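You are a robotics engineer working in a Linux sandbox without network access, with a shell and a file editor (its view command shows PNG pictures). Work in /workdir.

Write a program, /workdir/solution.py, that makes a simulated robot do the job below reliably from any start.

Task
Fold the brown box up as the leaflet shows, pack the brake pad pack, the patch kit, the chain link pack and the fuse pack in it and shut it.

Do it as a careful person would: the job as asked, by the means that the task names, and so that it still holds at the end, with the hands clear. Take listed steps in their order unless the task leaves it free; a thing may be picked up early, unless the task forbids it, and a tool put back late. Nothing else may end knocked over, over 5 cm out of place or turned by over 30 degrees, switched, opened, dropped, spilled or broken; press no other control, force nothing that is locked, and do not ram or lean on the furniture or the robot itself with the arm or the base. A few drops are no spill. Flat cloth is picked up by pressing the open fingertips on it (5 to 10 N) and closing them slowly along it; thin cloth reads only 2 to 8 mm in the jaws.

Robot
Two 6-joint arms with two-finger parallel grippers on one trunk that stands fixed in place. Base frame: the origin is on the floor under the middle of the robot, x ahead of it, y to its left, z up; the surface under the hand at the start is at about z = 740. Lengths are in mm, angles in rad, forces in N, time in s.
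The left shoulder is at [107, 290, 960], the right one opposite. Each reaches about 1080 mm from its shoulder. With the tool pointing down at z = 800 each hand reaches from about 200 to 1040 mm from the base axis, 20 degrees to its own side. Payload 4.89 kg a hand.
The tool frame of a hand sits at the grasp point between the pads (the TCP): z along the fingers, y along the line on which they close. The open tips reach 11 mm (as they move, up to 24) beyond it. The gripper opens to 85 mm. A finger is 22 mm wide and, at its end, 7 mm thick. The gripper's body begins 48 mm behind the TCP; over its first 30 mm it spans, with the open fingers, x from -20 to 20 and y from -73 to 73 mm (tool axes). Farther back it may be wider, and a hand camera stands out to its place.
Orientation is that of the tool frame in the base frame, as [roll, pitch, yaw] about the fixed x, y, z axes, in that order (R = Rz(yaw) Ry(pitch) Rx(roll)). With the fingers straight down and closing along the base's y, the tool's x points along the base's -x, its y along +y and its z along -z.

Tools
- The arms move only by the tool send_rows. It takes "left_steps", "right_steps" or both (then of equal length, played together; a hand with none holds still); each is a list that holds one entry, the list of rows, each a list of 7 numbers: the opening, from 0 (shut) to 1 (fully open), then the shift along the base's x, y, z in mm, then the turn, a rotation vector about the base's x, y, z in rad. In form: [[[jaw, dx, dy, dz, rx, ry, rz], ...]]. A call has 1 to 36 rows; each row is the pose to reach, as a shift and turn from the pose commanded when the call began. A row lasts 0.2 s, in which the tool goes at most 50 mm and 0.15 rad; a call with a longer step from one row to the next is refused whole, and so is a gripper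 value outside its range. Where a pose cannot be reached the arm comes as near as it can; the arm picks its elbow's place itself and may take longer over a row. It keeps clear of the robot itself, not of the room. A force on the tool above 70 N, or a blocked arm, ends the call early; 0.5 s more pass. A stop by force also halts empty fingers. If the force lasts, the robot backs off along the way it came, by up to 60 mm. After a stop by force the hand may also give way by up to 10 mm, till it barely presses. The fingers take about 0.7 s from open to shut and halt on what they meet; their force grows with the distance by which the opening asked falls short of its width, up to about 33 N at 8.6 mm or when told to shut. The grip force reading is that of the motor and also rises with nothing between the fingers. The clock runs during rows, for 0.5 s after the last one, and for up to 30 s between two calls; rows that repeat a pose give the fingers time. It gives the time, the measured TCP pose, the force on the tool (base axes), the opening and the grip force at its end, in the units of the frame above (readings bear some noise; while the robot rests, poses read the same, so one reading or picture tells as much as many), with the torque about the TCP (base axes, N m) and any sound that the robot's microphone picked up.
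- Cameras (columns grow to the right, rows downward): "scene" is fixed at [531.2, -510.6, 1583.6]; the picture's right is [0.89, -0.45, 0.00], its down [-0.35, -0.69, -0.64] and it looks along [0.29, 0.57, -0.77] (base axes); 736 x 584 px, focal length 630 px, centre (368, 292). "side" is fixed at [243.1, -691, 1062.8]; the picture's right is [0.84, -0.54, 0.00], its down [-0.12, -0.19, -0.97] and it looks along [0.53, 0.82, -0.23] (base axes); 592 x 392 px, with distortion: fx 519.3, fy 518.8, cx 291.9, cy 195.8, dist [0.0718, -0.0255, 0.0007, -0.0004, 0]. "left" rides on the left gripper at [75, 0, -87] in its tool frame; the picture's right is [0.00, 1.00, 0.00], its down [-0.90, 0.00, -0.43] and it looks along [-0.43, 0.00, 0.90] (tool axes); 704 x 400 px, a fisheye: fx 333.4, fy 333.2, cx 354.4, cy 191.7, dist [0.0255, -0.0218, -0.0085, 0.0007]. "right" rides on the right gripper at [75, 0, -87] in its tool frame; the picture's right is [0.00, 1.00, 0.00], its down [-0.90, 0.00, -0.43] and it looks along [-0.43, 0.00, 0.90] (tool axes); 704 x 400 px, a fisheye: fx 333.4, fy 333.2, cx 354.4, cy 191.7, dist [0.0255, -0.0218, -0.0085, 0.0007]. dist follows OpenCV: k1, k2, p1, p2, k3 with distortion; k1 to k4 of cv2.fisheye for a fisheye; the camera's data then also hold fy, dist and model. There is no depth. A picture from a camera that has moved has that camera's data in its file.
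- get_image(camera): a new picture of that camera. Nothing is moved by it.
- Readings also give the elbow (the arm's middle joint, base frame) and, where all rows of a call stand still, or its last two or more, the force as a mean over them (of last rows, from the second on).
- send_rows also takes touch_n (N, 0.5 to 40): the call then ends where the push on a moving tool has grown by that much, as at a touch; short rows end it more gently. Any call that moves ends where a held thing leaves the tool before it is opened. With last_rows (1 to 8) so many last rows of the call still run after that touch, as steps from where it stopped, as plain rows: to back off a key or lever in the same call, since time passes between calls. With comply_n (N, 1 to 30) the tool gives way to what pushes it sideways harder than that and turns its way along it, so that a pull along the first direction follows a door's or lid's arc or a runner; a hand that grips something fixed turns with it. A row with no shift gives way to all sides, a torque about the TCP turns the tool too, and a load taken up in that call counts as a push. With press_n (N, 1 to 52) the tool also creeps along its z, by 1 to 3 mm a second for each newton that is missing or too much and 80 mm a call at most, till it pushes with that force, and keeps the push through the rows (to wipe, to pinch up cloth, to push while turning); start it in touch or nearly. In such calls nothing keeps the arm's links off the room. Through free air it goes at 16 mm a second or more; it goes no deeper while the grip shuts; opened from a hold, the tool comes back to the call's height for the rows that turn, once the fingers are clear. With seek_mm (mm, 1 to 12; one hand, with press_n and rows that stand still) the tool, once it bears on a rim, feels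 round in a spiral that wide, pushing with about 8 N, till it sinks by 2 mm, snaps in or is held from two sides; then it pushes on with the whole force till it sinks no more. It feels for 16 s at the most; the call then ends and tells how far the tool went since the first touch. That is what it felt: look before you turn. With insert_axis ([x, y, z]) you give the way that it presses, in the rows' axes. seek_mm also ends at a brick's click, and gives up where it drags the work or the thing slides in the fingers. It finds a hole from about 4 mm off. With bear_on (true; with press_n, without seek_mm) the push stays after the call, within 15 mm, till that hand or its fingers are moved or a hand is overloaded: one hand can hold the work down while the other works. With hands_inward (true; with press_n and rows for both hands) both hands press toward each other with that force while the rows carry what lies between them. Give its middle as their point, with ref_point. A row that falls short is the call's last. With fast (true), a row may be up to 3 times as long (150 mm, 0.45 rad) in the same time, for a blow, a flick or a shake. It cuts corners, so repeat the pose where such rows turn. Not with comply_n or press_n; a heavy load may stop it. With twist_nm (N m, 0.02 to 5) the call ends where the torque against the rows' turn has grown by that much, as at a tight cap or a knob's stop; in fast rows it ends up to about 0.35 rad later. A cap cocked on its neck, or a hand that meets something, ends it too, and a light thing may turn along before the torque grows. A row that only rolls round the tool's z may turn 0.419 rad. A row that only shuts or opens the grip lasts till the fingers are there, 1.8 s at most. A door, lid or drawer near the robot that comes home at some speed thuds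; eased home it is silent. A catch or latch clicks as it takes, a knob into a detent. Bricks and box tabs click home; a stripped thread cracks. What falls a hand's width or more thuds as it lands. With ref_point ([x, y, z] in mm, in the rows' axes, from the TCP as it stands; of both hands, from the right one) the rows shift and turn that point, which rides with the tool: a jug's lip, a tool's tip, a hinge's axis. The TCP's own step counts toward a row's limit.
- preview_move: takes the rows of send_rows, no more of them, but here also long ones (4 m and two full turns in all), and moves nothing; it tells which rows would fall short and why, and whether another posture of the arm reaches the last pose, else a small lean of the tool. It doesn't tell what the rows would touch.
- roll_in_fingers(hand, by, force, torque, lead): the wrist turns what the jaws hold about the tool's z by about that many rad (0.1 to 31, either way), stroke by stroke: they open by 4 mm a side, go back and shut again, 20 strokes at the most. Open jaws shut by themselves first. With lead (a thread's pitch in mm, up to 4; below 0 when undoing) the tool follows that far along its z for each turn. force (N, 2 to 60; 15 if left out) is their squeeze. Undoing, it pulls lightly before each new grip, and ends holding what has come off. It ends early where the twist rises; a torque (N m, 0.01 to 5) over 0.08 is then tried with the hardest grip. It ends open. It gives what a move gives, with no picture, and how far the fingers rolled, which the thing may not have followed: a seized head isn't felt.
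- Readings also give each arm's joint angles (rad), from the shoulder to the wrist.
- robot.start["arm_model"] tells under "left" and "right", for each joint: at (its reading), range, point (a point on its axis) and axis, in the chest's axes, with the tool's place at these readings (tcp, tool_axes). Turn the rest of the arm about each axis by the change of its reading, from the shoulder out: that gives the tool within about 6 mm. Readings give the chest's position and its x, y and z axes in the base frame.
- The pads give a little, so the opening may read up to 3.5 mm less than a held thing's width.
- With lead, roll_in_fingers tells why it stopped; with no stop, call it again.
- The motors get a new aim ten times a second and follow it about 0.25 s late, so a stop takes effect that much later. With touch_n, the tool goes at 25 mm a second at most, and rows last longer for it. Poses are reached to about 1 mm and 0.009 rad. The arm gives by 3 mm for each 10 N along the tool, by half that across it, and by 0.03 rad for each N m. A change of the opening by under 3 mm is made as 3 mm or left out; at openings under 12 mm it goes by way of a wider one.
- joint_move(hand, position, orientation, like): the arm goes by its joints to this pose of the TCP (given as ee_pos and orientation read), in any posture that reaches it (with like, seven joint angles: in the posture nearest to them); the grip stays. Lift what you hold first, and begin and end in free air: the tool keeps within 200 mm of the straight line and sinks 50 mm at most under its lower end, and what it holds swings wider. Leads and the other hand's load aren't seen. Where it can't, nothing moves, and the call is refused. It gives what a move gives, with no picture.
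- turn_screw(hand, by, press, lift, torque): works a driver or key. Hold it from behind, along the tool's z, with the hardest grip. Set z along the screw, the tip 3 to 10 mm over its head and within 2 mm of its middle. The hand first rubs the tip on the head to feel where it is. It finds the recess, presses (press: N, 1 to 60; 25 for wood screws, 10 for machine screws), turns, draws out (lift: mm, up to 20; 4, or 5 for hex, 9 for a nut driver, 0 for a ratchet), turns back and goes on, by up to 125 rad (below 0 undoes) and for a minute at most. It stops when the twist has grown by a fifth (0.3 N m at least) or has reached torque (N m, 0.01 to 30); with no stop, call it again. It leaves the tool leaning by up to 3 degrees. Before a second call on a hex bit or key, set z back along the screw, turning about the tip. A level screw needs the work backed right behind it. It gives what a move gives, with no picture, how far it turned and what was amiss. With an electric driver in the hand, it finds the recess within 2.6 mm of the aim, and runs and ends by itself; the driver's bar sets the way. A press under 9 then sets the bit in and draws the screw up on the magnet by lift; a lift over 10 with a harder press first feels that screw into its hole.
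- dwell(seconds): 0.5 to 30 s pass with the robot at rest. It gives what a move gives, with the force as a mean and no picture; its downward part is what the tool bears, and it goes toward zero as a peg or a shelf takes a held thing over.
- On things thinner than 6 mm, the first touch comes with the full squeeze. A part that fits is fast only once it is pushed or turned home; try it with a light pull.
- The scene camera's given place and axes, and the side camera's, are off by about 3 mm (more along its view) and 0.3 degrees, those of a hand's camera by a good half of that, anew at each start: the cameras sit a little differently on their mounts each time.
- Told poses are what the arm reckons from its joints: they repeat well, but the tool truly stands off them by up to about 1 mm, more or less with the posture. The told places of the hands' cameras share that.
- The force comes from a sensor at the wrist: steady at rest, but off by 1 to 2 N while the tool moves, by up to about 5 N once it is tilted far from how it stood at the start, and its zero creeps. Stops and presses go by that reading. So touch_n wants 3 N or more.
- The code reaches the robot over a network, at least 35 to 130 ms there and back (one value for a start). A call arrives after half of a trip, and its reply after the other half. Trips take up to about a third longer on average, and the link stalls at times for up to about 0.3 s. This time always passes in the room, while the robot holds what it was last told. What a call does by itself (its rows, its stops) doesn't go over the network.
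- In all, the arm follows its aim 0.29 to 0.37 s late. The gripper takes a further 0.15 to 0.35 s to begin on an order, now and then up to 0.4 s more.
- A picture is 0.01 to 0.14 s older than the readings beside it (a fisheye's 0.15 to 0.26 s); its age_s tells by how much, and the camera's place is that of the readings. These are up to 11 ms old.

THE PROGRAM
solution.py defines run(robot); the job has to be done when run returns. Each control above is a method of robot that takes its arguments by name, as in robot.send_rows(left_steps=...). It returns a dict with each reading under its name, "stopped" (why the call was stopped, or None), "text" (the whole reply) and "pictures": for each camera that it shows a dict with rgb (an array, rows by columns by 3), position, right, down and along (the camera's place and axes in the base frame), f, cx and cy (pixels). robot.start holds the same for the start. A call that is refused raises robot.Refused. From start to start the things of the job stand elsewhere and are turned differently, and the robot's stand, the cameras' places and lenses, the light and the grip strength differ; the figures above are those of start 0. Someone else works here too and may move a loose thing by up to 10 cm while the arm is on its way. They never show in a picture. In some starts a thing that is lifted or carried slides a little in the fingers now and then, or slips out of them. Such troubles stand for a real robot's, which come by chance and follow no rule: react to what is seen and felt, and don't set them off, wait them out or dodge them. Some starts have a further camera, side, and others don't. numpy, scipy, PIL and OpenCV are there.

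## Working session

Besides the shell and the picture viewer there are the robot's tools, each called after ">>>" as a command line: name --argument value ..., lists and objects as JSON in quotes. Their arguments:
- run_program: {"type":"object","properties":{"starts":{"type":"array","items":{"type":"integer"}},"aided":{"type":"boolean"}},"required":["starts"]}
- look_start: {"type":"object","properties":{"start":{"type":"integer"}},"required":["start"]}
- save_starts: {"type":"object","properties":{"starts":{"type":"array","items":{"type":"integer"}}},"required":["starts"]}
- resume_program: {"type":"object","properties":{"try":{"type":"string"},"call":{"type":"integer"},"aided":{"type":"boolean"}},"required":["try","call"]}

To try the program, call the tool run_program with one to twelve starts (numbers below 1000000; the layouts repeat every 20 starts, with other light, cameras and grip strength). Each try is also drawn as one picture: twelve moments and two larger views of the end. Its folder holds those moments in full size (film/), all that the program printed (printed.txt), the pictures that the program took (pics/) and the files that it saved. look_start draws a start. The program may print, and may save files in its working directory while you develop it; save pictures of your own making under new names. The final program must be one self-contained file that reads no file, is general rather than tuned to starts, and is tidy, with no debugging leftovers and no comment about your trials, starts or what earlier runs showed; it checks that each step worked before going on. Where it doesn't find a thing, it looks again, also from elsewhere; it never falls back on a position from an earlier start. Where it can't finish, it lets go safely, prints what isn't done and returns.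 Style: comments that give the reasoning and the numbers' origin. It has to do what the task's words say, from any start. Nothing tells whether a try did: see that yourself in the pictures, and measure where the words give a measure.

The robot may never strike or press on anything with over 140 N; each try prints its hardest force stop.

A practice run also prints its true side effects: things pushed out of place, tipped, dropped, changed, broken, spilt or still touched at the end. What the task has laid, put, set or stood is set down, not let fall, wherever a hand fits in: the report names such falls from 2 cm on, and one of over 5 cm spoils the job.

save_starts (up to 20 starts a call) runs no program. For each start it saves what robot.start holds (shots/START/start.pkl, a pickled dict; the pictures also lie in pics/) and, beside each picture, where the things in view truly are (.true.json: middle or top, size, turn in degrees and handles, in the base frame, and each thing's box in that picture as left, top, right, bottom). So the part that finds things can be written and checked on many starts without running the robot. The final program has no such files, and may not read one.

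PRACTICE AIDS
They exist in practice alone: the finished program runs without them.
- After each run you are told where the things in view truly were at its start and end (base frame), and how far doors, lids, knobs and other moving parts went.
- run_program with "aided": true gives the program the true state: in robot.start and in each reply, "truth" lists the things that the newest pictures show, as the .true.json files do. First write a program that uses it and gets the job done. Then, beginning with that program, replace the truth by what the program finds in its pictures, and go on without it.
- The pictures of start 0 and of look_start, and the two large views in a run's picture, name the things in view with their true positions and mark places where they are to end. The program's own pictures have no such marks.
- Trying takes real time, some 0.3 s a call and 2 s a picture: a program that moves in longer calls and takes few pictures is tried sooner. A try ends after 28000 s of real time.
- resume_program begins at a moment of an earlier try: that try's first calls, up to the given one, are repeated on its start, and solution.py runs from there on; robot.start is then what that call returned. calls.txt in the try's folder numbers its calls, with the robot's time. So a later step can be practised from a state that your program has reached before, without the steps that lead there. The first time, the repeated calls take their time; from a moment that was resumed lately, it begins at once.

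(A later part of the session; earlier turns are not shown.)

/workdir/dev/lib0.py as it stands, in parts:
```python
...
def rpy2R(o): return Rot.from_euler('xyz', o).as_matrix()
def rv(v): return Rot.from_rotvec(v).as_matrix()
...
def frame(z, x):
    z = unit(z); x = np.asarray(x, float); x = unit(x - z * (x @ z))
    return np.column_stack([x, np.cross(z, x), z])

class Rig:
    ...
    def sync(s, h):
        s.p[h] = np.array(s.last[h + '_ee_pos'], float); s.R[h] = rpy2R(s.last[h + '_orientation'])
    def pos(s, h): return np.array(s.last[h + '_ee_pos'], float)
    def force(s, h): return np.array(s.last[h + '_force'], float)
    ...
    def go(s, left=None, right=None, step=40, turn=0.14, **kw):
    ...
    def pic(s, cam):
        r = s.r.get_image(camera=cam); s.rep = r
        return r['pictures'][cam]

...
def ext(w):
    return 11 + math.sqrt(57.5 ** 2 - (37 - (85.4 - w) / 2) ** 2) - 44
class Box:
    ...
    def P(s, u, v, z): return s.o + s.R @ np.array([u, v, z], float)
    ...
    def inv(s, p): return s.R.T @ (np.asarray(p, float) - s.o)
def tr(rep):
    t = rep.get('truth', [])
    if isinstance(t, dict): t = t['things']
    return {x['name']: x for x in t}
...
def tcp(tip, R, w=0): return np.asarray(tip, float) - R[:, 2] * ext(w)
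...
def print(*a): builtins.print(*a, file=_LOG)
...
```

```bash
cd /workdir
cat >> dev/lib0.py <<'E'

def truebox(rep, old=None):
    T = tr(rep)
    if 'brown box' not in T: return old
    b = T['brown box']; c = np.array(b['centre'][:2])
    yaw = math.radians(b['yaw'] + 180); yaw = (yaw + math.pi) % (2 * math.pi) - math.pi
    M = {'back wall': (0, -86.5), 'front wall': (0, 86.5), 'left side': (96.5, 0), 'right side': (-96.5, 0)}
    A = [(0, 0)]; Bp = [c]
    for k, m in M.items():
        if 'brown box ' + k in T: A.append(m); Bp.append(T['brown box ' + k]['pivot'][:2])
    A = np.array(A, float); Bp = np.array(Bp, float)
    if len(A) >= 3:
        a = A - A.mean(0); q = Bp - Bp.mean(0)
        y2 = math.atan2((a[:, 0] * q[:, 1] - a[:, 1] * q[:, 0]).sum(), (a * q).sum())
        yaw = float(np.clip(y2, yaw - 0.008, yaw + 0.008))
    R = rv([0, 0, yaw])[:2, :2]
    return Box((Bp - A @ R.T).mean(0), yaw)
SH = {'right side': 'Sn', 'left side': 'Sf', 'right front ear': 'Enf', 'left front ear': 'Eff', 'right back ear': 'Enb', 'left back ear': 'Efb', 'front wall': 'FW', 'wall top': 'WT', 'inner wall': 'IW', 'back wall': 'BW', 'lid': 'LID', 'lid flap': 'FL', 'right lid wing': 'Wn', 'left lid wing': 'Wf'}
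def allang(rep):
    T = tr(rep)
    s = ' '.join('%s=%.0f' % (v, T['brown box ' + k]['now']) for k, v in SH.items() if 'brown box ' + k in T and abs(T['brown box ' + k]['now']) > 0.7)
    if 'brown box' in T: s += ' |%d %d %d y%d t%s' % (*T['brown box']['centre'], (T['brown box']['yaw'] + 360) % 360 - 180, T['brown box'].get('tilt'))
    return s
OTHER = {'left': 'right', 'right': 'left'}
class Job(Rig):
    def __init__(s, robot):
        Rig.__init__(s, robot); s.B = truebox(robot.start)
    def upd(s): s.B = truebox(s.last, s.B)
    def tip(s, h):
        return s.B.inv(s.pos(h) + rpy2R(s.last[h + '_orientation'])[:, 2] * ext(min(85.4, max(0, s.last[h + '_opening']))))
    def log(s, tag, h):
        extra = [l for l in s.last['text'].split('\n') if not l.startswith(('t:', 'left', 'right', 'chest'))]
        print(tag, h[0], s.tip(h).round(1), 'w%.1f' % s.last[h + '_opening'], 'F', (s.B.R.T @ s.force(h)).round(1), allang(s.last), *[e[:150] for e in extra if 'force on the tool changed' not in e])
    def ori(s, cam, lean=(0, 0)):
        """cam: box-frame azimuth (deg) of tool x; lean: body leans toward (u, v) by degrees"""
        a = math.radians(cam); R = frame(-Z, [math.cos(a), math.sin(a), 0])
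        return s.B.R @ rv(np.radians([-lean[1], lean[0], 0])) @ R
    def W(s, u, v, z, R, w=0):
        return (tcp(s.B.P(u, v, z), R, w), R, min(1, w / 85))
    def mv(s, h, way, **kw): return s.go(**{h: way}, **kw)
    def up(s, h, z=130):
        s.mv(h, [(s.p[h] + Z * max(25, z - s.tip(h)[2] + 10), None)]); s.sync(h)
    def hold(s, h, u, v, cam=180, w=85, n=45, lean=(0, 0)):
        R = s.ori(cam, lean)
        s.mv(h, [s.W(u, v, 130, R, w), s.W(u, v, 8, R, w)])
        s.mv(h, [(None, None)] * 4, press_n=n, bear_on=True); s.log('hold', h)
    def flap(s, h, hinge, out, L, cam, deep=175, push=20):
        """friction lift + fold. hinge (u,v), out unit (u,v)"""
        R = s.ori(cam); hinge = np.array(hinge, float); out = np.array(out, float)
        def at(d, z): return s.W(*(hinge + out * (d + 11)), z, R)
        s.mv(h, [at(L + 8, 130), at(L + 8, 6)]); s.sync(h)
        s.mv(h, [at(L + 8, -4)], touch_n=3, step=2); s.log('table', h)
        z0 = s.tip(h)[2] + 0.2
        s.mv(h, [at(L + 8, z0), at(L - 20, z0)], touch_n=push, step=3); s.log('edge', h)
        s.mv(h, [(None, None)] * 2); s.log('edge2', h)
        d0 = (s.tip(h)[:2] - hinge) @ out - 11
        dc = (s.B.inv(s.p[h])[:2] - hinge) @ out - 11
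        print('d0', round(d0, 1), 'dc', round(dc, 1))
        hinge = hinge + out * (d0 - L)
        sq = 6
        def arc(a):
            t = math.radians(a); return at((L - sq) * math.cos(t) - 1.5 * math.sin(t / 2), z0 + (L - sq) * math.sin(t))
        s.mv(h, [arc(a) for a in (0, 0, 5, 10, 15, 20, 25, 30, 37, 44, 51, 58, 65, 72)], step=8); s.log('lifted', h)
        s.mv(h, [at(L * .3, L + 12), at(L + 5, L + 8), at(L + 5, 8)], step=15); s.log('released', h)
        r = 0.65 * L
        s.mv(h, [at(L * .83, 8), at(L * .5, .42 * L), at(0, r)] + [at(r * math.cos(t), 3 + r * math.sin(t)) for t in np.radians([110, 130, 150])], step=6); s.log('150', h)
        t = math.radians(deep)
        s.mv(h, [at(r * math.cos(t), 3 + 8 * math.sin(t)), (None, None)], step=4); s.log('flat', h)
        s.mv(h, [at(-r, r), at(0, r + 5), at(L * .6, r + 5), at(L * .6, 130)], step=12); s.log('rest', h)
    def ear(s, h, su, sv):
        R = s.ori(90 * sv)
        def at(a, b, w, z=18):
            # inner finger's pad face a mm inward of the side, finger's middle b mm beyond the ear's hinge
            return s.W(su * (96.5 - a + w / 2), sv * (83.3 + b), z, R, w)
        s.mv(h, [at(-20, 42, 60, 130), at(-20, 42, 60)]); s.log('ear0', h)
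        s.mv(h, [at(10, 42, 60), at(25, 30, 60)], step=6); s.log('ear1', h)
        s.mv(h, [at(30, 10, 60), at(28, -10, 56), at(22, -22, 44)], step=6); s.log('ear2', h)
        s.mv(h, [at(12, -28, 24), at(8, -28, 14), at(3, -28, 3), at(1.5, -28, 0), (None, None), (None, None)], step=4); s.log('ear3', h)
        s.mv(h, [at(12, -28, 24), at(12, -28, 24), at(12, -28, 24, 130)], step=20); s.log('ear4', h)
E
cat > dev/e3.py <<'E'
def run(robot):
    g = Job(robot)
    g.mv('right', [g.W(-150, -150, 200, g.ori(180))])
    g.hold('left', 75, 25)
    g.flap('right', (-96.5, 0), (-1, 0), 49, 180)
    g.mv('right', [g.W(-100, -220, 160, g.ori(180))])
    g.up('left'); g.upd()
    g.mv('left', [g.W(160, 100, 160, g.ori(180))])
    g.hold('right', -60, -35)
    g.pic('right'); g.last = g.rep if 'left_ee_pos' in g.rep else g.last
    g.flap('left', (96.5, 10), (1, 0), 49, 180)
    g.up('right'); g.upd()
    g.hold('right', 0, -190, n=15)
    g.pic('scene')
    g.ear('left', -1, 1)
    g.ear('left', 1, 1)
    g.pic('scene'); g.pic('left')
    g.up('right'); g.upd()
    g.hold('left', 0, 150, cam=90, n=15)
    g.ear('right', -1, -1)
    g.ear('right', 1, -1)
    g.up('left')
    g.go(left=[g.W(0, 200, 200, g.ori(180))], right=[g.W(0, -200, 200, g.ori(180))])
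    g.pic('scene'); g.pic('left'); g.pic('right'); print(allang(g.rep))
E
cat dev/lib0.py dev/e3.py > solution.py
```

```text
(no output)
```

>>> run_program --starts '[4]' --aided true

```text
start 4: the program ran to its end; ended at 149 s after 61 calls; force stops 0; side effects: none; picture: runs/008_start4/film.png
truly, at the start (base frame, mm): brown box middle [545.0, 73.0, 741.0], turned -171.0 degrees; brake pad pack middle [493.0, 322.0, 750.0], turned 130.0 degrees; brown box inside top [545.0, 71.0, 743.0], turned -171.0 degrees; patch kit middle [657.0, 532.0, 750.0], turned -102.0 degrees; chain link pack middle [714.0, 300.0, 749.0], turned -15.0 degrees; fuse pack middle [586.0, 395.0, 749.0], turned -88.0 degrees; brown box back wall middle [563.0, -37.0, 741.0], turned to -0.0 degrees (shut 90.0, open 0.0); brown box left back ear middle [682.0, -17.0, 741.0], turned to 0.0 degrees (shut 90.0, open 0.0); brown box right back ear middle [443.0, -56.0, 741.0], turned to 0.0 degrees (shut 90.0, open 0.0); brown box left side middle [664.0, 92.0, 741.0], turned to 0.0 degrees (shut 90.0, open 0.0); brown box inner wall middle [518.0, 237.0, 741.0], turned to -0.0 degrees (shut 90.0, open 0.0); brown box right side middle [425.0, 53.0, 741.0], turned to 0.0 degrees (shut 90.0, open 0.0); brown box lid middle [580.0, -142.0, 741.0], turned to 0.0 degrees (shut 90.0, open 0.0); brown box wall top middle [522.0, 210.0, 741.0], turned to -0.0 degrees (shut 90.0, open 0.0); brown box front wall middle [527.0, 182.0, 741.0], turned to -0.0 degrees (shut 90.0, open 0.0); brown box left lid wing middle [690.0, -127.0, 741.0], turned to 0.0 degrees (shut 90.0, open 0.0)
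truly, at the end (base frame, mm): brown box middle [548.0, 74.0, 742.0], turned -170.0 degrees; brake pad pack middle [493.0, 322.0, 750.0], turned 130.0 degrees; brown box inside top [548.0, 72.0, 743.0], turned -170.0 degrees; patch kit middle [657.0, 532.0, 750.0], turned -102.0 degrees; chain link pack middle [714.0, 300.0, 749.0], turned -15.0 degrees; fuse pack middle [586.0, 395.0, 749.0], turned -88.0 degrees; brown box lid middle [585.0, -141.0, 741.0], turned to 0.1 degrees (shut 90.0, open 0.0); brown box inner wall middle [520.0, 238.0, 742.0], turned to 0.2 degrees (shut 90.0, open 0.0); brown box wall top middle [525.0, 211.0, 742.0], turned to 0.1 degrees (shut 90.0, open 0.0); brown box front wall middle [529.0, 183.0, 742.0], turned to -0.3 degrees (shut 90.0, open 0.0); brown box back wall middle [567.0, -36.0, 742.0], turned to -0.1 degrees (shut 90.0, open 0.0); brown box left back ear middle [679.0, -12.0, 763.0], turned to -33.2 degrees (shut 90.0, open 0.0); brown box right front ear middle [415.0, 160.0, 763.0], turned to -33.8 degrees (shut 90.0, open 0.0); brown box left lid wing middle [695.0, -125.0, 742.0], turned to 0.1 degrees (shut 90.0, open 0.0); brown box left front ear middle [644.0, 199.0, 763.0], turned to -33.0 degrees (shut 90.0, open 0.0); brown box right back ear middle [452.0, -50.0, 763.0], turned to -33.8 degrees (shut 90.0, open 0.0)
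truly, parts that move: brown box back wall turns from 90 (shut) to 0 (open) degrees: -0 at the start, -0.2 to 0.4 on the way, -0.1 at the end; brown box left back ear turns from 90 (shut) to 0 (open) degrees: 0 at the start, -49.3 to 0.1 on the way, -33.2 at the end; brown box right back ear turns from 90 (shut) to 0 (open) degrees: 0 at the start, -67.4 to 0 on the way, -33.8 at the end; brown box left side turns from 90 (shut) to 0 (open) degrees: 0 at the start, 0 to 153.5 on the way, 81.1 at the end; brown box inner wall turns from 90 (shut) to 0 (open) degrees: -0 at the start, -0 to 0.2 on the way, 0.2 at the end; brown box right side turns from 90 (shut) to 0 (open) degrees: 0 at the start, 0 to 158.7 on the way, 81.3 at the end; brown box lid turns from 90 (shut) to 0 (open) degrees: 0 at the start, -0.3 to 0.1 on the way, 0.1 at the end; brown box wall top turns from 90 (shut) to 0 (open) degrees: -0 at the start, -0 to 0.2 on the way, 0.1 at the end
```

```bash
cd /workdir; d=$(ls -d runs/* | tail -1); grep -v "force on the tool changed" $d/log.txt | cut -c1-250 
```

```text
hold l [75.2 24.6  2.2] w85.7 F [-9.2  3.6 38.8]  |545 73 741 y9 t0
table r [-164.5    0.6   -0.6] w0.0 F [0.6 0.5 0.9]  |545 73 741 y9 t0
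edge r [-153.    -0.7   -0.6] w0.0 F [ 0.9 -0.6  1.5]  |549 73 741 y9 t0
edge2 r [-153.5   -0.4   -0.6] w0.0 F [-0.9 -1.6  1.7]  |549 73 741 y9 t0
d0 46.0 dc 45.2
lifted r [-120.    0.   46.] w0.0 F [-9.5 -4.4 14.8] Sn=71 |549 73 741 y9 t0
released r [-159.2   -0.4    7.9] w0.0 F [-0.1  0.2  0.2] Sn=33 |549 73 741 y9 t0
150 r [-80.4   0.7  22.2] w0.0 F [-10.8  -1.5   8. ] Sn=139 Enf=-8 Enb=-8 |549 73 741 y9 t0
flat r [-74.4   0.6  13.1] w0.0 F [-7.3 -0.6 18.2] Sn=159 Enf=-67 Enb=-67 |549 73 741 y9 t0
rest r [-134.6    0.5  130.3] w0.0 F [-0.1 -0.2  0. ] Sn=82 Enf=-34 Enb=-34 |549 73 741 y9 t0
hold r [-60.3 -34.6   1.7] w85.9 F [-10.7  -5.4  41.2] Sn=82 Enf=-34 Enb=-34 |548 73 741 y9 t0
table l [164.7   9.7  -0.3] w0.0 F [-0.  -0.7  2. ] Sn=82 Enf=-34 Enb=-34 |548 73 741 y9 t0
edge l [156.6  11.5   0.7] w0.0 F [2.5 1.7 0.1] Sn=82 Sf=1 Enf=-34 Enb=-35 |548 73 741 y10 t0
edge2 l [156.5  10.3   0.2] w0.0 F [2.5 1.  0.8] Sn=82 Enf=-34 Enb=-35 |548 73 741 y10 t0
d0 49.0 dc 48.7
lifted l [120.3   8.7  40.5] w0.0 F [4.4 1.9 0.9] Sn=82 Sf=76 Enf=-34 Enb=-34 |548 73 741 y10 t0
released l [160.4   9.    7.1] w0.0 F [ 0.2 -0.2  0.3] Sn=82 Sf=37 Enf=-34 Enb=-34 |548 73 741 y10 t0
150 l [84.   8.8 23. ] w0.0 F [10.4  2.4  8.3] Sn=82 Sf=139 Enf=-34 Eff=-8 Enb=-34 Efb=-8 |548 73 741 y10 t0
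flat l [79.1  9.  16.3] w0.0 F [ 4.5  3.7 27.7] Sn=82 Sf=154 Enf=-34 Eff=-49 Enb=-34 Efb=-49 |548 73 741 y10 t0
rest l [136.1   8.4 129.2] w0.0 F [-0.5 -0.1  0.4] Sn=82 Sf=81 Enf=-34 Eff=-33 Enb=-34 Efb=-33 |548 74 741 y10 t0
hold r [  -0.1 -190.6    2. ] w85.7 F [-4.1 -1.4 16. ] Sn=82 Sf=82 Eff=-33 Enb=-34 Efb=-33 |548 73 742 y10 t0
ear0 l [-146.6  124.1   17.1] w60.0 F [0.3 0.4 0.7] Sn=82 Enf=-34 Enb=-34 Efb=-33 |548 74 742 y10 t0
ear1 l [-101.8  112.6   16.6] w60.0 F [-0.3 -0.   0.2] Sn=82 Enf=-34 |548 74 742 y10 t0
ear2 l [-96.7  60.5  16.8] w43.9 F [-0.2  0.3  0.4] Sn=82 Enf=-34 Efb=-33 |548 74 742 y10 t0
ear3 l [-95.6  54.6  16.2] w2.9 F [-2.7  1.5  0.8] Sn=90 Enf=-34 Enb=-34 |549 74 742 y10 t0
ear4 l [-97.   54.1 128.4] w24.0 F [-0.4 -0.1  0.4] Sn=81 Enf=-34 Enb=-34 Efb=-33 |549 74 742 y10 t0
ear0 l [146.1 124.2  16.6] w60.0 F [ 0.1 -0.5  0.6] Sf=81 Eff=-33 Enb=-34 Efb=-33 |549 74 742 y10 t0
ear1 l [101.4 112.6  16.7] w60.0 F [-0.1 -0.4  0.5] Sf=81 Eff=-33 |549 74 742 y10 t0
ear2 l [96.3 60.5 16.3] w43.9 F [-0.5  0.3  0.3] Sf=81 Eff=-33 Efb=-33 |549 74 742 y10 t0
ear3 l [96.7 54.5 16.7] w2.9 F [4.  1.1 0.7] Sf=90 Eff=-33 Efb=-33 |548 73 742 y10 t0
ear4 l [ 95.9  54.6 128.6] w24.0 F [ 0.1 -0.2  0.1] Sf=81 Eff=-33 Enb=-34 Efb=-33 |548 73 742 y10 t0
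hold l [  0.1 148.2   2.4] w85.7 F [-2.8 -0.5 16. ] Sn=81 Sf=81 Enf=-34 Eff=-33 |548 73 742 y10 t0
ear0 r [-146.2 -125.2   18.6] w60.0 F [-0.2 -0.5  0.4] Sn=81 Enf=-34 Eff=-33 Enb=-34 |548 73 742 y10 t0
ear1 r [-101.7 -113.6   18.9] w60.0 F [-0.4 -0.1  0.5] Sn=81 Enf=-34 Eff=-33 Enb=-34 |548 73 742 y10 t0
ear2 r [-97.  -60.9  18.3] w43.9 F [-0.6 -0.1  0. ] Sn=81 Sf=81 Enf=-34 Eff=-33 Enb=-34 |548 74 742 y10 t0
ear3 r [-96.  -55.1  18.5] w2.9 F [-2.8  0.8  0.1] Sn=90 Sf=81 Enf=-34 Eff=-33 Enb=-34 |548 74 742 y10 t0
ear4 r [-96.7 -55.2 130.1] w24.0 F [-0.2  0.   0. ] Sn=81 Sf=81 Enf=-34 Eff=-33 Enb=-34 |548 74 742 y10 t0
ear0 r [ 146.6 -125.5   18.7] w60.0 F [-0.3 -0.   0.2] Sf=81 Enf=-34 Eff=-33 Efb=-33 |548 74 742 y10 t0
ear1 r [ 101.  -113.6   18.5] w60.0 F [ 0.4 -0.3  0. ] Sf=81 Enf=-34 Eff=-33 Efb=-33 |548 74 742 y10 t0
ear2 r [ 95.9 -60.8  18.3] w43.9 F [-0.3 -0.5  0. ] Sn=81 Sf=81 Enf=-34 Eff=-33 Efb=-33 |548 74 742 y10 t0
ear3 r [ 95.9 -55.7  18.7] w3.1 F [ 3.1 -1.7 -0.1] Sn=81 Sf=91 Enf=-34 Eff=-33 Efb=-33 |548 74 742 y10 t0
ear4 r [ 95.7 -54.7 130.1] w24.0 F [-0.2 -0.5  0.2] Sn=81 Sf=81 Enf=-34 Eff=-33 Efb=-33 |548 74 742 y10 t0
Enf=-34 Eff=-33 Enb=-34 Efb=-33 |548 74 742 y10 t0
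```

```bash
cd /workdir; cat > dev/e4.py <<'E'
def run(robot):
    g = Job(robot)
    h = 'right'; R = g.ori(180)
    def at(d, z): return g.W(-96.5 - d - 11, 0, z, R)
    g.pic('left')
    def cyc(d, z, wait, tag):
        g.mv(h, [at(0, 32), at(d, z), (None, None)], step=10)
        if wait:
            for i in range(math.ceil(wait / 30)): g.last = robot.dwell(seconds=min(30, wait))
        g.log(tag + ' in', h)
        g.mv(h, [at(0, 32), at(45, 25), (None, None), (None, None)], step=10); g.log('   out', h)
    g.mv(h, [at(41, 8), at(25, 20)], step=6)
    for i in range(4): cyc(-24, 29, 0, 'rep')
    for w in (5, 30, 90): cyc(-24, 29, w, 'hold%d' % w)
    g.last = robot.dwell(seconds=30); g.log('   later', h)
    cyc(-28, 27, 0, 'deeper'); cyc(-30, 22, 0, 'deeper'); cyc(-32, 17, 0, 'deeper'); cyc(-34, 12, 0, 'deeper'); cyc(-36, 6, 0, 'deeper'); cyc(-36, 0, 0, 'deeper')
    g.pic('left')
E
cat dev/lib0.py dev/e4.py > solution.py; head -14 runs/008_start4/calls.txt
```

```text
1 1.8 s send_rows
2 5.3 s send_rows
3 6.8 s send_rows
4 10.3 s send_rows
5 12.0 s send_rows
6 14.4 s send_rows
7 15.5 s send_rows
8 19.1 s send_rows
9 21.6 s send_rows
10 25.9 s send_rows
11 27.6 s send_rows
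12 31.8 s send_rows
13 33.7 s send_rows
14 35.2 s send_rows
```

>>> resume_program --try "008_start4" --call 9 --aided true

```text
start 4: the program ran to its end; ended at 253 s after 35 calls; force stops 0; side effects: spares box is still touched; picture: runs/009_start4/film.png
truly, at the start (base frame, mm): brown box middle [545.0, 73.0, 741.0], turned -171.0 degrees; brake pad pack middle [493.0, 322.0, 750.0], turned 130.0 degrees; brown box inside top [545.0, 71.0, 743.0], turned -171.0 degrees; patch kit middle [657.0, 532.0, 750.0], turned -102.0 degrees; chain link pack middle [714.0, 300.0, 749.0], turned -15.0 degrees; fuse pack middle [586.0, 395.0, 749.0], turned -88.0 degrees; brown box back wall middle [563.0, -37.0, 741.0], turned to -0.0 degrees (shut 90.0, open 0.0); brown box left back ear middle [682.0, -17.0, 741.0], turned to 0.0 degrees (shut 90.0, open 0.0); brown box right back ear middle [443.0, -56.0, 741.0], turned to 0.0 degrees (shut 90.0, open 0.0); brown box left side middle [664.0, 92.0, 741.0], turned to 0.0 degrees (shut 90.0, open 0.0); brown box inner wall middle [518.0, 237.0, 741.0], turned to -0.0 degrees (shut 90.0, open 0.0); brown box right side middle [425.0, 53.0, 741.0], turned to 0.0 degrees (shut 90.0, open 0.0); brown box lid middle [580.0, -142.0, 741.0], turned to 0.0 degrees (shut 90.0, open 0.0); brown box wall top middle [522.0, 210.0, 741.0], turned to -0.0 degrees (shut 90.0, open 0.0); brown box front wall middle [527.0, 182.0, 741.0], turned to -0.0 degrees (shut 90.0, open 0.0); brown box left lid wing middle [690.0, -127.0, 741.0], turned to 0.0 degrees (shut 90.0, open 0.0)
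truly, at the end (base frame, mm): brown box middle [551.0, 72.0, 741.0], turned -171.0 degrees; brake pad pack middle [493.0, 322.0, 750.0], turned 130.0 degrees; brown box inside top [551.0, 70.0, 743.0], turned -171.0 degrees; patch kit middle [657.0, 532.0, 750.0], turned -102.0 degrees; chain link pack middle [714.0, 300.0, 749.0], turned -15.0 degrees; fuse pack middle [586.0, 395.0, 749.0], turned -88.0 degrees; brown box left side middle [671.0, 92.0, 742.0], turned to 0.2 degrees (shut 90.0, open 0.0); brown box right side middle [456.0, 56.0, 766.0], turned to 91.2 degrees (shut 90.0, open 0.0); brown box left front ear middle [652.0, 203.0, 742.0], turned to 0.1 degrees (shut 90.0, open 0.0); brown box right front ear middle [421.0, 158.0, 766.0], turned to -38.6 degrees (shut 90.0, open 0.0); brown box front wall middle [533.0, 182.0, 742.0], turned to 0.1 degrees (shut 90.0, open 0.0); brown box right back ear middle [457.0, -50.0, 766.0], turned to -38.7 degrees (shut 90.0, open 0.0); brown box wall top middle [528.0, 209.0, 742.0], turned to -0.0 degrees (shut 90.0, open 0.0); brown box left back ear middle [689.0, -17.0, 742.0], turned to 0.2 degrees (shut 90.0, open 0.0); brown box back wall middle [569.0, -38.0, 742.0], turned to 0.1 degrees (shut 90.0, open 0.0); brown box inner wall middle [524.0, 236.0, 742.0], turned to -0.0 degrees (shut 90.0, open 0.0)
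truly, parts that move: brown box back wall turns from 90 (shut) to 0 (open) degrees: -0 at the start, -0 to 0.2 on the way, 0.1 at the end; brown box left back ear turns from 90 (shut) to 0 (open) degrees: 0 at the start, 0 to 0.2 on the way, 0.2 at the end; brown box right back ear turns from 90 (shut) to 0 (open) degrees: 0 at the start, -78.8 to 0 on the way, -38.7 at the end; brown box left side turns from 90 (shut) to 0 (open) degrees: 0 at the start, 0 to 0.2 on the way, 0.2 at the end; brown box inner wall turns from 90 (shut) to 0 (open) degrees: -0 at the start, -0 to -0 on the way, -0 at the end; brown box right side turns from 90 (shut) to 0 (open) degrees: 0 at the start, 0 to 161.5 on the way, 91.2 at the end; brown box lid turns from 90 (shut) to 0 (open) degrees: 0 at the start, 0 to 0 on the way, 0 at the end; brown box wall top turns from 90 (shut) to 0 (open) degrees: -0 at the start, -0 to -0 on the way, -0 at the end
```

```bash
cd /workdir; cat > lg <<'E'
#!/bin/bash
d=$(ls -d /workdir/runs/* | tail -1); grep -v "force on the tool changed" $d/log.txt | cut -c1-${1:-220}
E
chmod +x lg; ./lg
```

```text
rep in r [-84.9   0.8  29.1] w0.0 F [-4.4  0.6  1. ] Sn=131 |549 73 741 y9 t0
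   out r [-151.9    0.2   25.2] w0.0 F [0.1 0.2 0.3] Sn=66 |549 73 741 y9 t0
rep in r [-84.2   0.3  29.4] w0.0 F [-4.   0.2  1. ] Sn=132 |549 73 741 y9 t0
   out r [-151.9    0.4   25.6] w0.0 F [-0.1  0.2  0. ] Sn=70 |549 73 741 y9 t0
rep in r [-84.1   0.4  29.7] w0.0 F [-3.8  0.8  0.9] Sn=131 |549 73 741 y9 t0
   out r [-152.7    0.2   25.3] w0.0 F [ 0.4 -0.1 -0.4] Sn=72 |549 73 741 y9 t0
rep in r [-84.    0.8  29.6] w0.0 F [-4.  -0.4  0.9] Sn=131 |549 73 741 y9 t0
   out r [-152.     0.3   25.1] w0.0 F [ 0.3  0.1 -0.1] Sn=74 |549 73 741 y9 t0
hold5 in r [-83.9   0.5  29. ] w0.0 F [-3.6 -0.   1. ] Sn=132 |549 73 741 y9 t0
   out r [-152.     0.4   25.3] w0.0 F [ 0.4 -0.4  0.4] Sn=78 |549 73 741 y9 t0
hold30 in r [-83.8   0.6  29.5] w0.0 F [-2.9  0.1  1.4] Sn=132 |549 72 741 y9 t0
   out r [-152.2    0.2   25.5] w0.0 F [0.3 0.1 0. ] Sn=78 |549 72 741 y9 t0
hold90 in r [-83.4  -0.   29.5] w0.0 F [-3.2 -0.7  1.5] Sn=132 |549 72 741 y9 t0
   out r [-152.5    0.5   25.5] w0.0 F [ 0.4 -0.2  0.3] Sn=78 |549 72 741 y9 t0
   later r [-152.5    0.4   25.5] w0.0 F [ 0.2 -0.4  0.1] Sn=78 |549 72 741 y9 t0
deeper in r [-80.8   0.5  27.8] w0.0 F [-6.6  1.   2.5] Sn=136 Enf=-4 Enb=-4 |549 72 741 y9 t0
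   out r [-151.9    0.7   25.2] w0.0 F [ 0.2 -0.5  0.3] Sn=79 Enf=-1 Enb=-1 |549 72 741 y9 t0
deeper in r [-81.1   0.6  23.6] w0.0 F [-11.2  -0.1   5.1] Sn=141 Enf=-12 Enb=-12 |549 72 741 y9 t0
   out r [-152.3    0.2   25.6] w0.0 F [ 0.3 -0.2  0. ] Sn=81 |549 72 741 y9 t0
deeper in r [-81.9   0.9  19.9] w0.0 F [-20.2  -0.8  11.1] Sn=145 Enf=-21 Enb=-21 |550 72 741 y9 t0
   out r [-151.9    0.8   25.5] w0.0 F [ 0.1 -0.6  0.2] Sn=83 Enf=-8 Enb=-8 |550 72 741 y9 t0
deeper in r [-81.4   0.8  17.1] w0.0 F [-24.8  -0.9  16.4] Sn=149 Enf=-34 Enb=-34 |550 72 741 y9 t0
   out r [-152.2    0.7   25.7] w0.0 F [ 0.4 -0.4  0. ] Sn=85 Enf=-18 Enb=-18 |550 72 741 y9 t0
deeper in r [-76.6   1.3  12.6] w0.0 F [-17.4  -1.3  17.9] Sn=160 Enf=-73 Enb=-73 |551 72 741 y9 t0
   out r [-152.4    0.2   25.2] w0.0 F [ 0.1 -0.3  0.4] Sn=88 Enf=-35 Enb=-35 |551 72 741 y9 t0
deeper in r [-79.    1.4  10.7] w0.0 F [-28.5  -3.2  29.9] Sn=162 Enf=-79 Enb=-79 |551 72 741 y9 t0
   out r [-152.5    0.6   25.1] w0.0 F [ 0.2 -0.3  0.1] Sn=91 Enf=-39 Enb=-39 |551 72 741 y9 t0
```

```bash
cd /workdir
cat > dev/job.py <<'E'
class Job2(Job):
    def W2(s, u, v, z, R, w, y=0, x=0):
        return (s.B.P(u, v, z) - R @ np.array([x, y, ext(w)]), R, min(1, w / 85))
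    def wait(s, t): s.last = s.r.dwell(seconds=t)
    def lift(s, h, hinge, out, L, cam, top=72, sq=8):
        R = s.ori(cam); hinge = np.array(hinge, float); out = np.array(out, float)
        def at(d, z): return s.W(*(hinge + out * (d + 11)), z, R)
        s.mv(h, [at(L + 8, 130), at(L + 8, 6)]); s.sync(h)
        s.mv(h, [at(L + 8, -4)], touch_n=3, step=2)
        z0 = s.tip(h)[2] + 0.3
        s.mv(h, [at(L + 8, z0), at(L - 20, z0)], touch_n=12, step=3); s.log('edge', h)
        d0 = (s.tip(h)[:2] - hinge) @ out - 11
        hinge = hinge + out * (d0 - L)
        def arc(a):
            t = math.radians(a); return at((L - sq) * math.cos(t) - 1.5 * math.sin(t / 2), z0 + (L - sq * (1 - a / 200)) * math.sin(t))
        s.mv(h, [arc(a) for a in [0, 0] + list(np.arange(5, top + 1, 5))], step=8); s.log('lifted', h)
        s.wait(2)
        s.mv(h, [at(L * .3, L + 12), at(L + 5, L + 8), at(L + 5, 8)], step=15); s.log('released', h)
        return at
    def over(s, h, at, L, deep):
        r = 0.82 * L
        def corner(a):
            t = math.radians(a); return at(r * math.cos(t) + 1.5 * math.sin(t), 1.5 + r * math.sin(t) - 1.5 * math.cos(t))
        s.mv(h, [at(L * .83, 8), at(L * .66, .3 * L), at(L * .42, .55 * L)] + [corner(a) for a in list(range(90, deep, 10)) + [deep]], step=6); s.log('deep', h)
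        s.wait(6); s.log('held', h)
        s.mv(h, [corner(a) for a in (130, 110, 90, 70)] + [at(L * .6, L * .7), at(L * .6, 130)], step=12); s.log('rest', h)
    def ear(s, h, su, sv, gap=25):
        R = s.ori(90 * sv)
        def at(a, b, w, z=18):
            return s.W(su * (96.5 - a + w / 2), sv * (83.3 + b), z, R, w)
        s.mv(h, [at(-38, 42, 50, 130), at(-38, 42, 50)])
        s.mv(h, [at(10, 42, 50), at(25, 32, 50), at(34, 12, 50), at(34, -15, 50), at(32, -33, 44), at(gap, -33, gap + 1.5), (None, None), (None, None)], step=6)
        s.wait(6); s.log('ear held', h)
        s.mv(h, [at(32, -33, 44), at(32, -33, 44), at(32, -33, 44, 130)], step=20); s.log('ear rest', h)
    def front(s, h):
        at = s.lift(h, (0, 142), (0, 1), 48, 90)
        s.mv(h, [at(40, 8), at(32, 15), at(20, 24)], step=6); s.log('f1', h)
        for d in (0, -20, -40, -55):
            s.mv(h, [at(d, 26)], step=6); s.log('f2', h)
        s.wait(5); s.log('f held', h)
        s.mv(h, [at(0, 26), at(10, 130)], step=12); s.log('f rest', h)
    def roll(s, h):
        R = s.ori(180, (0, 30)); w = 45
        def inner(v, z, R, w): return s.W2(0, v, z, R, w, -w / 2)
        def outer(v, z, R, w): return s.W2(0, v, z, R, w, w / 2)
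        s.mv(h, [inner(150, 140, R, w), inner(150, 72, R, w)]); s.log('r0', h)
        for v, z in ((110, 76), (85, 80), (68, 74), (56, 62), (50, 52)):
            s.mv(h, [inner(v, z, R, w)], step=6); s.log('r1', h)
        s.pic('right'); s.pic('scene')
        for phi, w in ((22, 42), (14, 37), (7, 28), (0, 18), (0, 0)):
            s.mv(h, [outer(87.5, 26, s.ori(180, (0, phi)), w), (None, None), (None, None)], step=6, turn=0.05); s.log('r2', h)
        s.pic('right')
        s.wait(3); s.log('r held', h)
        R = s.ori(180)
        s.mv(h, [outer(95, 26, R, 30), (None, None), (None, None), outer(95, 130, R, 30)], step=15); s.log('r rest', h)
E
cat > dev/e3.py <<'E'
def run(robot):
    g = Job2(robot)
    g.mv('right', [g.W(-150, -150, 200, g.ori(180))])
    g.hold('left', 75, 25)
    g.over('right', g.lift('right', (-96.5, 0), (-1, 0), 49, 180), 49, 158)
    g.mv('right', [g.W(-100, -220, 160, g.ori(180))])
    g.up('left'); g.upd()
    g.mv('left', [g.W(160, 100, 160, g.ori(180))])
    g.hold('right', -60, -35)
    g.over('left', g.lift('left', (96.5, 10), (1, 0), 49, 180), 49, 158)
    g.up('right'); g.upd()
    g.hold('left', 0, 150, cam=90, n=15)
    g.ear('right', -1, -1)
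    g.ear('right', 1, -1)
    g.up('left'); g.upd()
    g.hold('right', 0, -190, n=15)
    g.pic('scene')
    g.ear('left', -1, 1)
    g.ear('left', 1, 1)
    g.up('right'); g.upd()
    g.mv('left', [g.W(0, 210, 160, g.ori(90))])
    g.hold('right', 0, -45, cam=-90)
    g.pic('scene'); g.pic('right')
    g.front('left')
    g.pic('scene'); g.pic('right')
    g.upd()
    g.roll('left')
    g.pic('scene'); g.pic('right'); print(allang(g.rep))
E
cat dev/lib0.py dev/job.py dev/e3.py > solution.py
```

```text
(no output)
```

>>> run_program --starts '[4]' --aided true

```text
start 4: the program ran to its end; ended at 238 s after 88 calls; force stops 0; side effects: spares box is still touched; picture: runs/010_start4/film.png
truly, at the start (base frame, mm): brown box middle [545.0, 73.0, 741.0], turned -171.0 degrees; brake pad pack middle [493.0, 322.0, 750.0], turned 130.0 degrees; brown box inside top [545.0, 71.0, 743.0], turned -171.0 degrees; patch kit middle [657.0, 532.0, 750.0], turned -102.0 degrees; chain link pack middle [714.0, 300.0, 749.0], turned -15.0 degrees; fuse pack middle [586.0, 395.0, 749.0], turned -88.0 degrees; brown box back wall middle [563.0, -37.0, 741.0], turned to -0.0 degrees (shut 90.0, open 0.0); brown box left back ear middle [682.0, -17.0, 741.0], turned to 0.0 degrees (shut 90.0, open 0.0); brown box right back ear middle [443.0, -56.0, 741.0], turned to 0.0 degrees (shut 90.0, open 0.0); brown box left side middle [664.0, 92.0, 741.0], turned to 0.0 degrees (shut 90.0, open 0.0); brown box inner wall middle [518.0, 237.0, 741.0], turned to -0.0 degrees (shut 90.0, open 0.0); brown box right side middle [425.0, 53.0, 741.0], turned to 0.0 degrees (shut 90.0, open 0.0); brown box lid middle [580.0, -142.0, 741.0], turned to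 0.0 degrees (shut 90.0, open 0.0); brown box wall top middle [522.0, 210.0, 741.0], turned to -0.0 degrees (shut 90.0, open 0.0); brown box front wall middle [527.0, 182.0, 741.0], turned to -0.0 degrees (shut 90.0, open 0.0); brown box left lid wing middle [690.0, -127.0, 741.0], turned to 0.0 degrees (shut 90.0, open 0.0)
truly, at the end (base frame, mm): brown box middle [550.0, 74.0, 741.0], turned -170.0 degrees; brake pad pack middle [493.0, 322.0, 750.0], turned 130.0 degrees; brown box inside top [550.0, 72.0, 743.0], turned -170.0 degrees; patch kit middle [657.0, 532.0, 750.0], turned -102.0 degrees; chain link pack middle [714.0, 300.0, 749.0], turned -15.0 degrees; fuse pack middle [586.0, 395.0, 749.0], turned -88.0 degrees; brown box back wall middle [569.0, -36.0, 741.0], turned to 0.3 degrees (shut 90.0, open 0.0); brown box left back ear middle [638.0, 4.0, 771.0], turned to 89.6 degrees (shut 90.0, open 0.0); brown box right back ear middle [491.0, -22.0, 771.0], turned to 89.5 degrees (shut 90.0, open 0.0); brown box left side middle [650.0, 91.0, 766.0], turned to 78.8 degrees (shut 90.0, open 0.0); brown box right side middle [450.0, 56.0, 765.0], turned to 77.3 degrees (shut 90.0, open 0.0); brown box right front ear middle [463.0, 143.0, 772.0], turned to 89.7 degrees (shut 90.0, open 0.0); brown box inner wall middle [525.0, 215.0, 767.0], turned to 84.2 degrees (shut 90.0, open 0.0); brown box left front ear middle [607.0, 168.0, 771.0], turned to 89.4 degrees (shut 90.0, open 0.0); brown box front wall middle [531.0, 183.0, 742.0], turned to 0.7 degrees (shut 90.0, open 0.0); brown box wall top middle [526.0, 211.0, 742.0], turned to 1.4 degrees (shut 90.0, open 0.0)
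truly, parts that move: brown box back wall turns from 90 (shut) to 0 (open) degrees: -0 at the start, -0.6 to 0.4 on the way, 0.3 at the end; brown box left back ear turns from 90 (shut) to 0 (open) degrees: 0 at the start, -46.2 to 152.1 on the way, 89.6 at the end; brown box right back ear turns from 90 (shut) to 0 (open) degrees: 0 at the start, -36.4 to 151.9 on the way, 89.5 at the end; brown box left side turns from 90 (shut) to 0 (open) degrees: 0 at the start, 0 to 151.3 on the way, 78.8 at the end; brown box inner wall turns from 90 (shut) to 0 (open) degrees: -0 at the start, -0 to 143.6 on the way, 84.2 at the end; brown box right side turns from 90 (shut) to 0 (open) degrees: 0 at the start, 0 to 148.7 on the way, 77.3 at the end; brown box lid turns from 90 (shut) to 0 (open) degrees: 0 at the start, -0.4 to 0.1 on the way, -0.1 at the end; brown box wall top turns from 90 (shut) to 0 (open) degrees: -0 at the start, -0.2 to 10.8 on the way, 1.4 at the end
```

```bash
cd /workdir; ./lg
```

```text
hold l [75.2 24.6  2.2] w85.7 F [-9.2  3.6 38.8]  |545 73 741 y9 t0
edge r [-155.3   -0.3   -0.6] w0.0 F [ 0.2 -0.1  0.2]  |546 73 741 y9 t0
lifted r [-123.    -1.    45.3] w0.0 F [-10.5  -4.7  13.7] Sn=68 |549 73 741 y9 t0
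released r [-160.5   -0.5    8. ] w0.0 F [-0.1  0.   0.2] Sn=36 |549 73 741 y9 t0
deep r [-71.7  -0.1  24.8] w0.0 F [-10.3  -3.   14.7] Sn=145 Enf=-20 Enb=-20 |549 73 741 y9 t0
held r [-70.2  -0.3  22.7] w0.0 F [-5.  -1.6  9.7] Sn=149 Enf=-36 Enb=-36 |549 73 741 y9 t0
rest r [-136.3   -0.4  129.9] w0.0 F [-0.  -0.1 -0.6] Sn=87 Enf=-17 Enb=-17 |549 73 741 y9 t0
hold r [-60.4 -35.5   1.7] w85.7 F [-10.1  -5.1  39.2] Sn=87 Enf=-17 Enb=-17 |548 73 741 y9 t0
edge l [157.1   9.8   0.5] w0.0 F [2.4 0.2 0.2] Sn=87 Sf=1 Enf=-17 Enb=-17 |548 73 741 y9 t0
lifted l [121.9  10.5  42. ] w0.0 F [4.4 0.3 2.1] Sn=87 Sf=74 Enf=-17 Enb=-17 |548 73 741 y10 t0
released l [162.2  10.2   7.5] w0.0 F [-0.1 -0.2  0.4] Sn=87 Sf=40 Enf=-17 Enb=-17 |548 73 741 y10 t0
deep l [75.9  9.8 25.1] w0.0 F [ 8.5  1.7 14.6] Sn=87 Sf=145 Enf=-17 Eff=-20 Enb=-17 Efb=-20 |548 74 741 y10 t0
held l [73.6  9.9 21.2] w0.0 F [4.9 0.7 8.2] Sn=87 Sf=151 Enf=-17 Eff=-46 Enb=-17 Efb=-46 |548 74 741 y10 t0
rest l [137.6   9.9 129.9] w0.0 F [-0.4 -0.4  0.1] Sn=87 Sf=88 Enf=-17 Eff=-21 Enb=-17 Efb=-21 |548 74 741 y10 t0
hold l [ -0.7 150.3   2.5] w85.7 F [-3.3  2.1 17.4] Sn=87 Sf=88 Enf=-17 Eff=-21 Enb=-17 Efb=-21 |548 74 742 y10 t0
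ear held r [-84.7 -50.6  18. ] w26.9 F [-1.3 -0.4 -0.8] Sn=89 Sf=88 Enf=-16 Eff=-21 Enb=152 |548 73 742 y10 t0
ear rest r [-86.7 -50.4 130.5] w44.4 F [-0.4  0.2 -0.1] Sn=78 Sf=88 Enf=-16 Eff=-21 Enb=90 |548 73 742 y10 t0
ear held r [ 85.3 -50.7  18.8] w26.9 F [ 0.2 -0.6  0.1] Sf=89 Enf=-16 Eff=-21 Enb=90 Efb=152 |548 73 742 y10 t0
ear rest r [ 86.4 -50.5 130. ] w43.7 F [-0.1  0.   0.2] Sn=78 Sf=77 Enf=-16 Eff=-21 Enb=90 Efb=90 |548 73 742 y10 t0
hold r [   0.6 -190.     2. ] w85.7 F [-5.5 -1.8 18. ] Enb=90 Efb=90 |548 73 742 y10 t0
ear held l [-84.8  49.9  18.3] w26.9 F [-0.5  1.  -0.3] Sn=89 Enf=152 Enb=90 |549 73 742 y10 t1
ear rest l [-85.9  50.5 130.5] w44.4 F [-0.5 -0.  -0.4] Sn=77 Enf=90 Enb=90 Efb=90 |549 73 742 y10 t0
ear held l [85.4 50.  18.4] w26.9 F [0.9 1.1 0.2] Sf=89 Eff=152 Efb=90 |549 73 742 y10 t0
ear rest l [ 86.5  49.8 130.3] w43.9 F [-0.1 -0.5  0.7] Sf=79 Eff=90 Enb=90 Efb=90 |549 73 742 y10 t0
hold r [  0.5 -44.2   1.5] w85.7 F [-8.  -4.4 37.8] Sn=77 Sf=79 Enf=90 Eff=90 Enb=90 Efb=90 |549 73 741 y10 t0
edge l [  0.2 200.4  -0.1] w0.0 F [1.5 1.9 1.5] Sn=77 Sf=79 Enf=90 Eff=90 Enb=90 Efb=90 |549 74 741 y10 t0
lifted l [  0.2 166.9  44.4] w0.0 F [-0.7  7.3 11.5] Sn=77 Sf=79 Enf=90 Eff=90 Enb=90 Efb=90 WT=9 IW=65 |549 73 741 y10 t0
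released l [ -0.6 205.4   8. ] w0.0 F [-0.3  0.1  0.5] Sn=77 Sf=79 Enf=90 Eff=90 Enb=90 Efb=90 IW=34 |549 73 741 y10 t0
f1 l [ -0.2 172.7  24.4] w0.0 F [-0.4  3.   1.2] Sn=77 Sf=79 Enf=90 Eff=90 Enb=90 Efb=90 FW=2 WT=7 IW=58 |549 73 741 y10 t0
f2 l [ -0.2 153.5  26.3] w0.0 F [-0.4  5.1  1.4] Sn=77 Sf=79 Enf=90 Eff=90 Enb=90 Efb=90 FW=7 WT=11 IW=72 |549 73 741 y10 t0
f2 l [ -0.  133.1  26.3] w0.0 F [0.1 4.8 2. ] Sn=77 Sf=79 Enf=90 Eff=90 Enb=90 Efb=90 FW=5 WT=11 IW=122 |550 73 741 y10 t0
f2 l [ -0.3 112.7  26.4] w0.0 F [0.6 2.5 1.8] Sn=77 Sf=79 Enf=90 Eff=90 Enb=90 Efb=90 FW=3 WT=8 IW=142 |550 73 741 y10 t0
f2 l [-0.6 97.6 26.4] w0.0 F [-0.5  0.9  2.3] Sn=77 Sf=79 Enf=90 Eff=90 Enb=90 Efb=90 WT=7 IW=144 |550 73 741 y10 t0
f held l [-0.1 97.5 26.5] w0.0 F [-0.4  0.7  2.3] Sn=77 Sf=79 Enf=90 Eff=90 Enb=90 Efb=90 WT=7 IW=143 |550 73 741 y10 t0
f rest l [ -0.5 161.9 129.6] w0.0 F [-0.3  0.4  0. ] Sn=77 Sf=79 Enf=90 Eff=90 Enb=90 Efb=90 WT=2 IW=84 |550 73 741 y10 t0
r0 l [  0.2 169.6  61. ] w45.6 F [ 0.5 -0.2  0. ] Sn=77 Sf=79 Enf=90 Eff=90 Enb=90 Efb=90 WT=2 IW=84 |550 73 741 y10 t0
r1 l [ -0.2 129.3  64.3] w45.6 F [ 0.1 -0.   0.3] Sn=77 Sf=79 Enf=90 Eff=90 Enb=90 Efb=90 WT=2 IW=84 |550 73 741 y10 t0
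r1 l [  0.  104.3  69. ] w45.6 F [ 0.2 -0.1  0.3] Sn=77 Sf=79 Enf=90 Eff=90 Enb=90 Efb=90 WT=2 IW=84 |550 73 741 y10 t0
r1 l [-0.4 87.6 63. ] w45.6 F [0.4 0.1 0.1] Sn=77 Sf=79 Enf=90 Eff=90 Enb=90 Efb=90 WT=2 IW=84 |550 73 741 y10 t0
r1 l [ 0.  75.3 50.6] w45.6 F [ 0.5 -0.5  0. ] Sn=77 Sf=79 Enf=90 Eff=89 Enb=90 Efb=90 WT=2 IW=84 |550 73 741 y10 t0
r1 l [-0.  69.7 40.9] w45.6 F [0.  0.1 0.6] Sn=77 Sf=79 Enf=90 Eff=89 Enb=90 Efb=90 WT=1 IW=84 |550 73 741 y10 t0
r2 l [-0.2 68.4 34.2] w42.5 F [0.1 0.2 0.2] Sn=77 Sf=79 Enf=90 Eff=89 Enb=90 Efb=90 WT=1 IW=84 |550 73 741 y10 t0
r2 l [-0.3 69.5 30.7] w37.7 F [ 0.3 -0.1  0.4] Sn=77 Sf=79 Enf=90 Eff=89 Enb=90 Efb=90 WT=1 IW=84 |550 73 741 y10 t0
r2 l [ 0.1 73.2 27.6] w27.6 F [-0.1  0.   0. ] Sn=77 Sf=79 Enf=90 Eff=89 Enb=90 Efb=90 WT=1 IW=84 |550 73 741 y10 t0
r2 l [ 0.3 78.3 26.5] w17.5 F [-0.3  0.1  0.2] Sn=77 Sf=79 Enf=90 Eff=89 Enb=90 Efb=90 WT=1 IW=84 |550 74 741 y10 t0
r2 l [-0.4 87.5 26.4] w0.0 F [ 0.2 -0.   0.5] Sn=77 Sf=79 Enf=90 Eff=89 Enb=90 Efb=90 WT=1 IW=84 |550 74 741 y10 t0
r held l [-0.1 87.9 25.9] w0.0 F [ 0.  -0.4  0.4] Sn=77 Sf=79 Enf=90 Eff=89 Enb=90 Efb=90 WT=1 IW=84 |550 74 741 y10 t0
r rest l [ -0.5  80.3 129.7] w30.0 F [ 0.2 -0.2  0.1] Sn=77 Sf=79 Enf=90 Eff=89 Enb=90 Efb=90 WT=1 IW=84 |550 74 741 y10 t0
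Sn=77 Sf=79 Enf=90 Eff=89 Enb=90 Efb=90 WT=1 IW=84 |550 74 741 y10 t0
```

```bash
cd /workdir; python3 - <<'E'
import re
s=open('dev/job.py').read()
s=s.replace("s.mv(h, [at(32, -33, 44), at(32, -33, 44), at(32, -33, 44, 130)], step=20)","s.mv(h, [at(a, -33, a + 1.5) for a in range(gap, 70, 5)] + [(None, None)] * 2 + [at(66, -33, 72), at(66, -33, 72, 130)], step=20)")
s=s[:s.index("    def front(s, h)")]
s+='''    def front(s, h):
        at = s.lift(h, (0, 142), (0, 1), 48, 90)
        s.mv(h, [at(40, 8), at(32, 15), at(20, 24), at(0, 26), at(-26, 26)], step=6); s.wait(4); s.log('f held', h)
        s.mv(h, [at(10, 26), at(10, 130)], step=12); s.log('f rest', h)
    def haul(s, h):
        R = s.ori(180)
        s.mv(h, [s.W(0, 146, 130, R, 50), s.W(0, 146, 25, R, 50)])
        s.mv(h, [s.W(0, 144, 25, R, 0)] + [(None, None)] * 5); s.log('grip', h)
        def arc(a):
            t = math.radians(a); k = a / 9
            return s.W(0, 86.5 + 55.6 * math.cos(t) - 23.5 * math.sin(math.radians(k)), 1.5 + 55.6 * math.sin(t) + 23.5, s.ori(180, (0, -k)), 0)
        for a0 in (0, 30, 60):
            s.mv(h, [arc(a) for a in range(a0 + 5, a0 + 31, 5)]); s.log('haul', h)
        s.mv(h, [arc(94)]); s.wait(5); s.log('haul held', h)
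        s.pic('right')
        s.mv(h, [arc(a) for a in (85, 75, 65)]); s.log('haul back', h)
        s.mv(h, [(None, None, 0.7)] * 4 + [(s.p[h] + 70 * Z, None)]); s.log('haul rest', h)
    def roll(s, h):
        R = s.ori(180, (0, 35)); w = 39
        def outer(v, z, R, w): return s.W2(0, v, z, R, w, w / 2)
        s.mv(h, [outer(180, 140, R, w), outer(180, 42, R, w)]); s.log('r0', h)
        for v, z in ((150, 42), (130, 41), (115, 40), (100, 39), (87, 38)):
            s.mv(h, [outer(v, z, R, w)], step=6); s.log('r1', h)
        s.pic('right')
        for phi, w, z in ((27, 39, 32), (18, 37, 27), (10, 32, 24), (4, 22, 22), (0, 14, 22), (0, 0, 22)):
            s.mv(h, [outer(87 if w else 83.5, z, s.ori(180, (0, phi)), w), (None, None), (None, None)], step=6, turn=0.05); s.log('r2', h)
        s.pic('right')
        s.wait(3); s.log('r held', h)
        R = s.ori(180)
        s.mv(h, [outer(95, 26, R, 30), (None, None), (None, None), outer(95, 130, R, 30)], step=15); s.log('r rest', h)
'''
open('dev/job.py','w').write(s)
s=open('dev/e3.py').read()
s=s.replace("    g.roll('left')","    g.haul('left')\n    g.roll('left')")
open('dev/e3.py','w').write(s)
E
cat dev/lib0.py dev/job.py dev/e3.py > solution.py
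```

```text
(no output)
```

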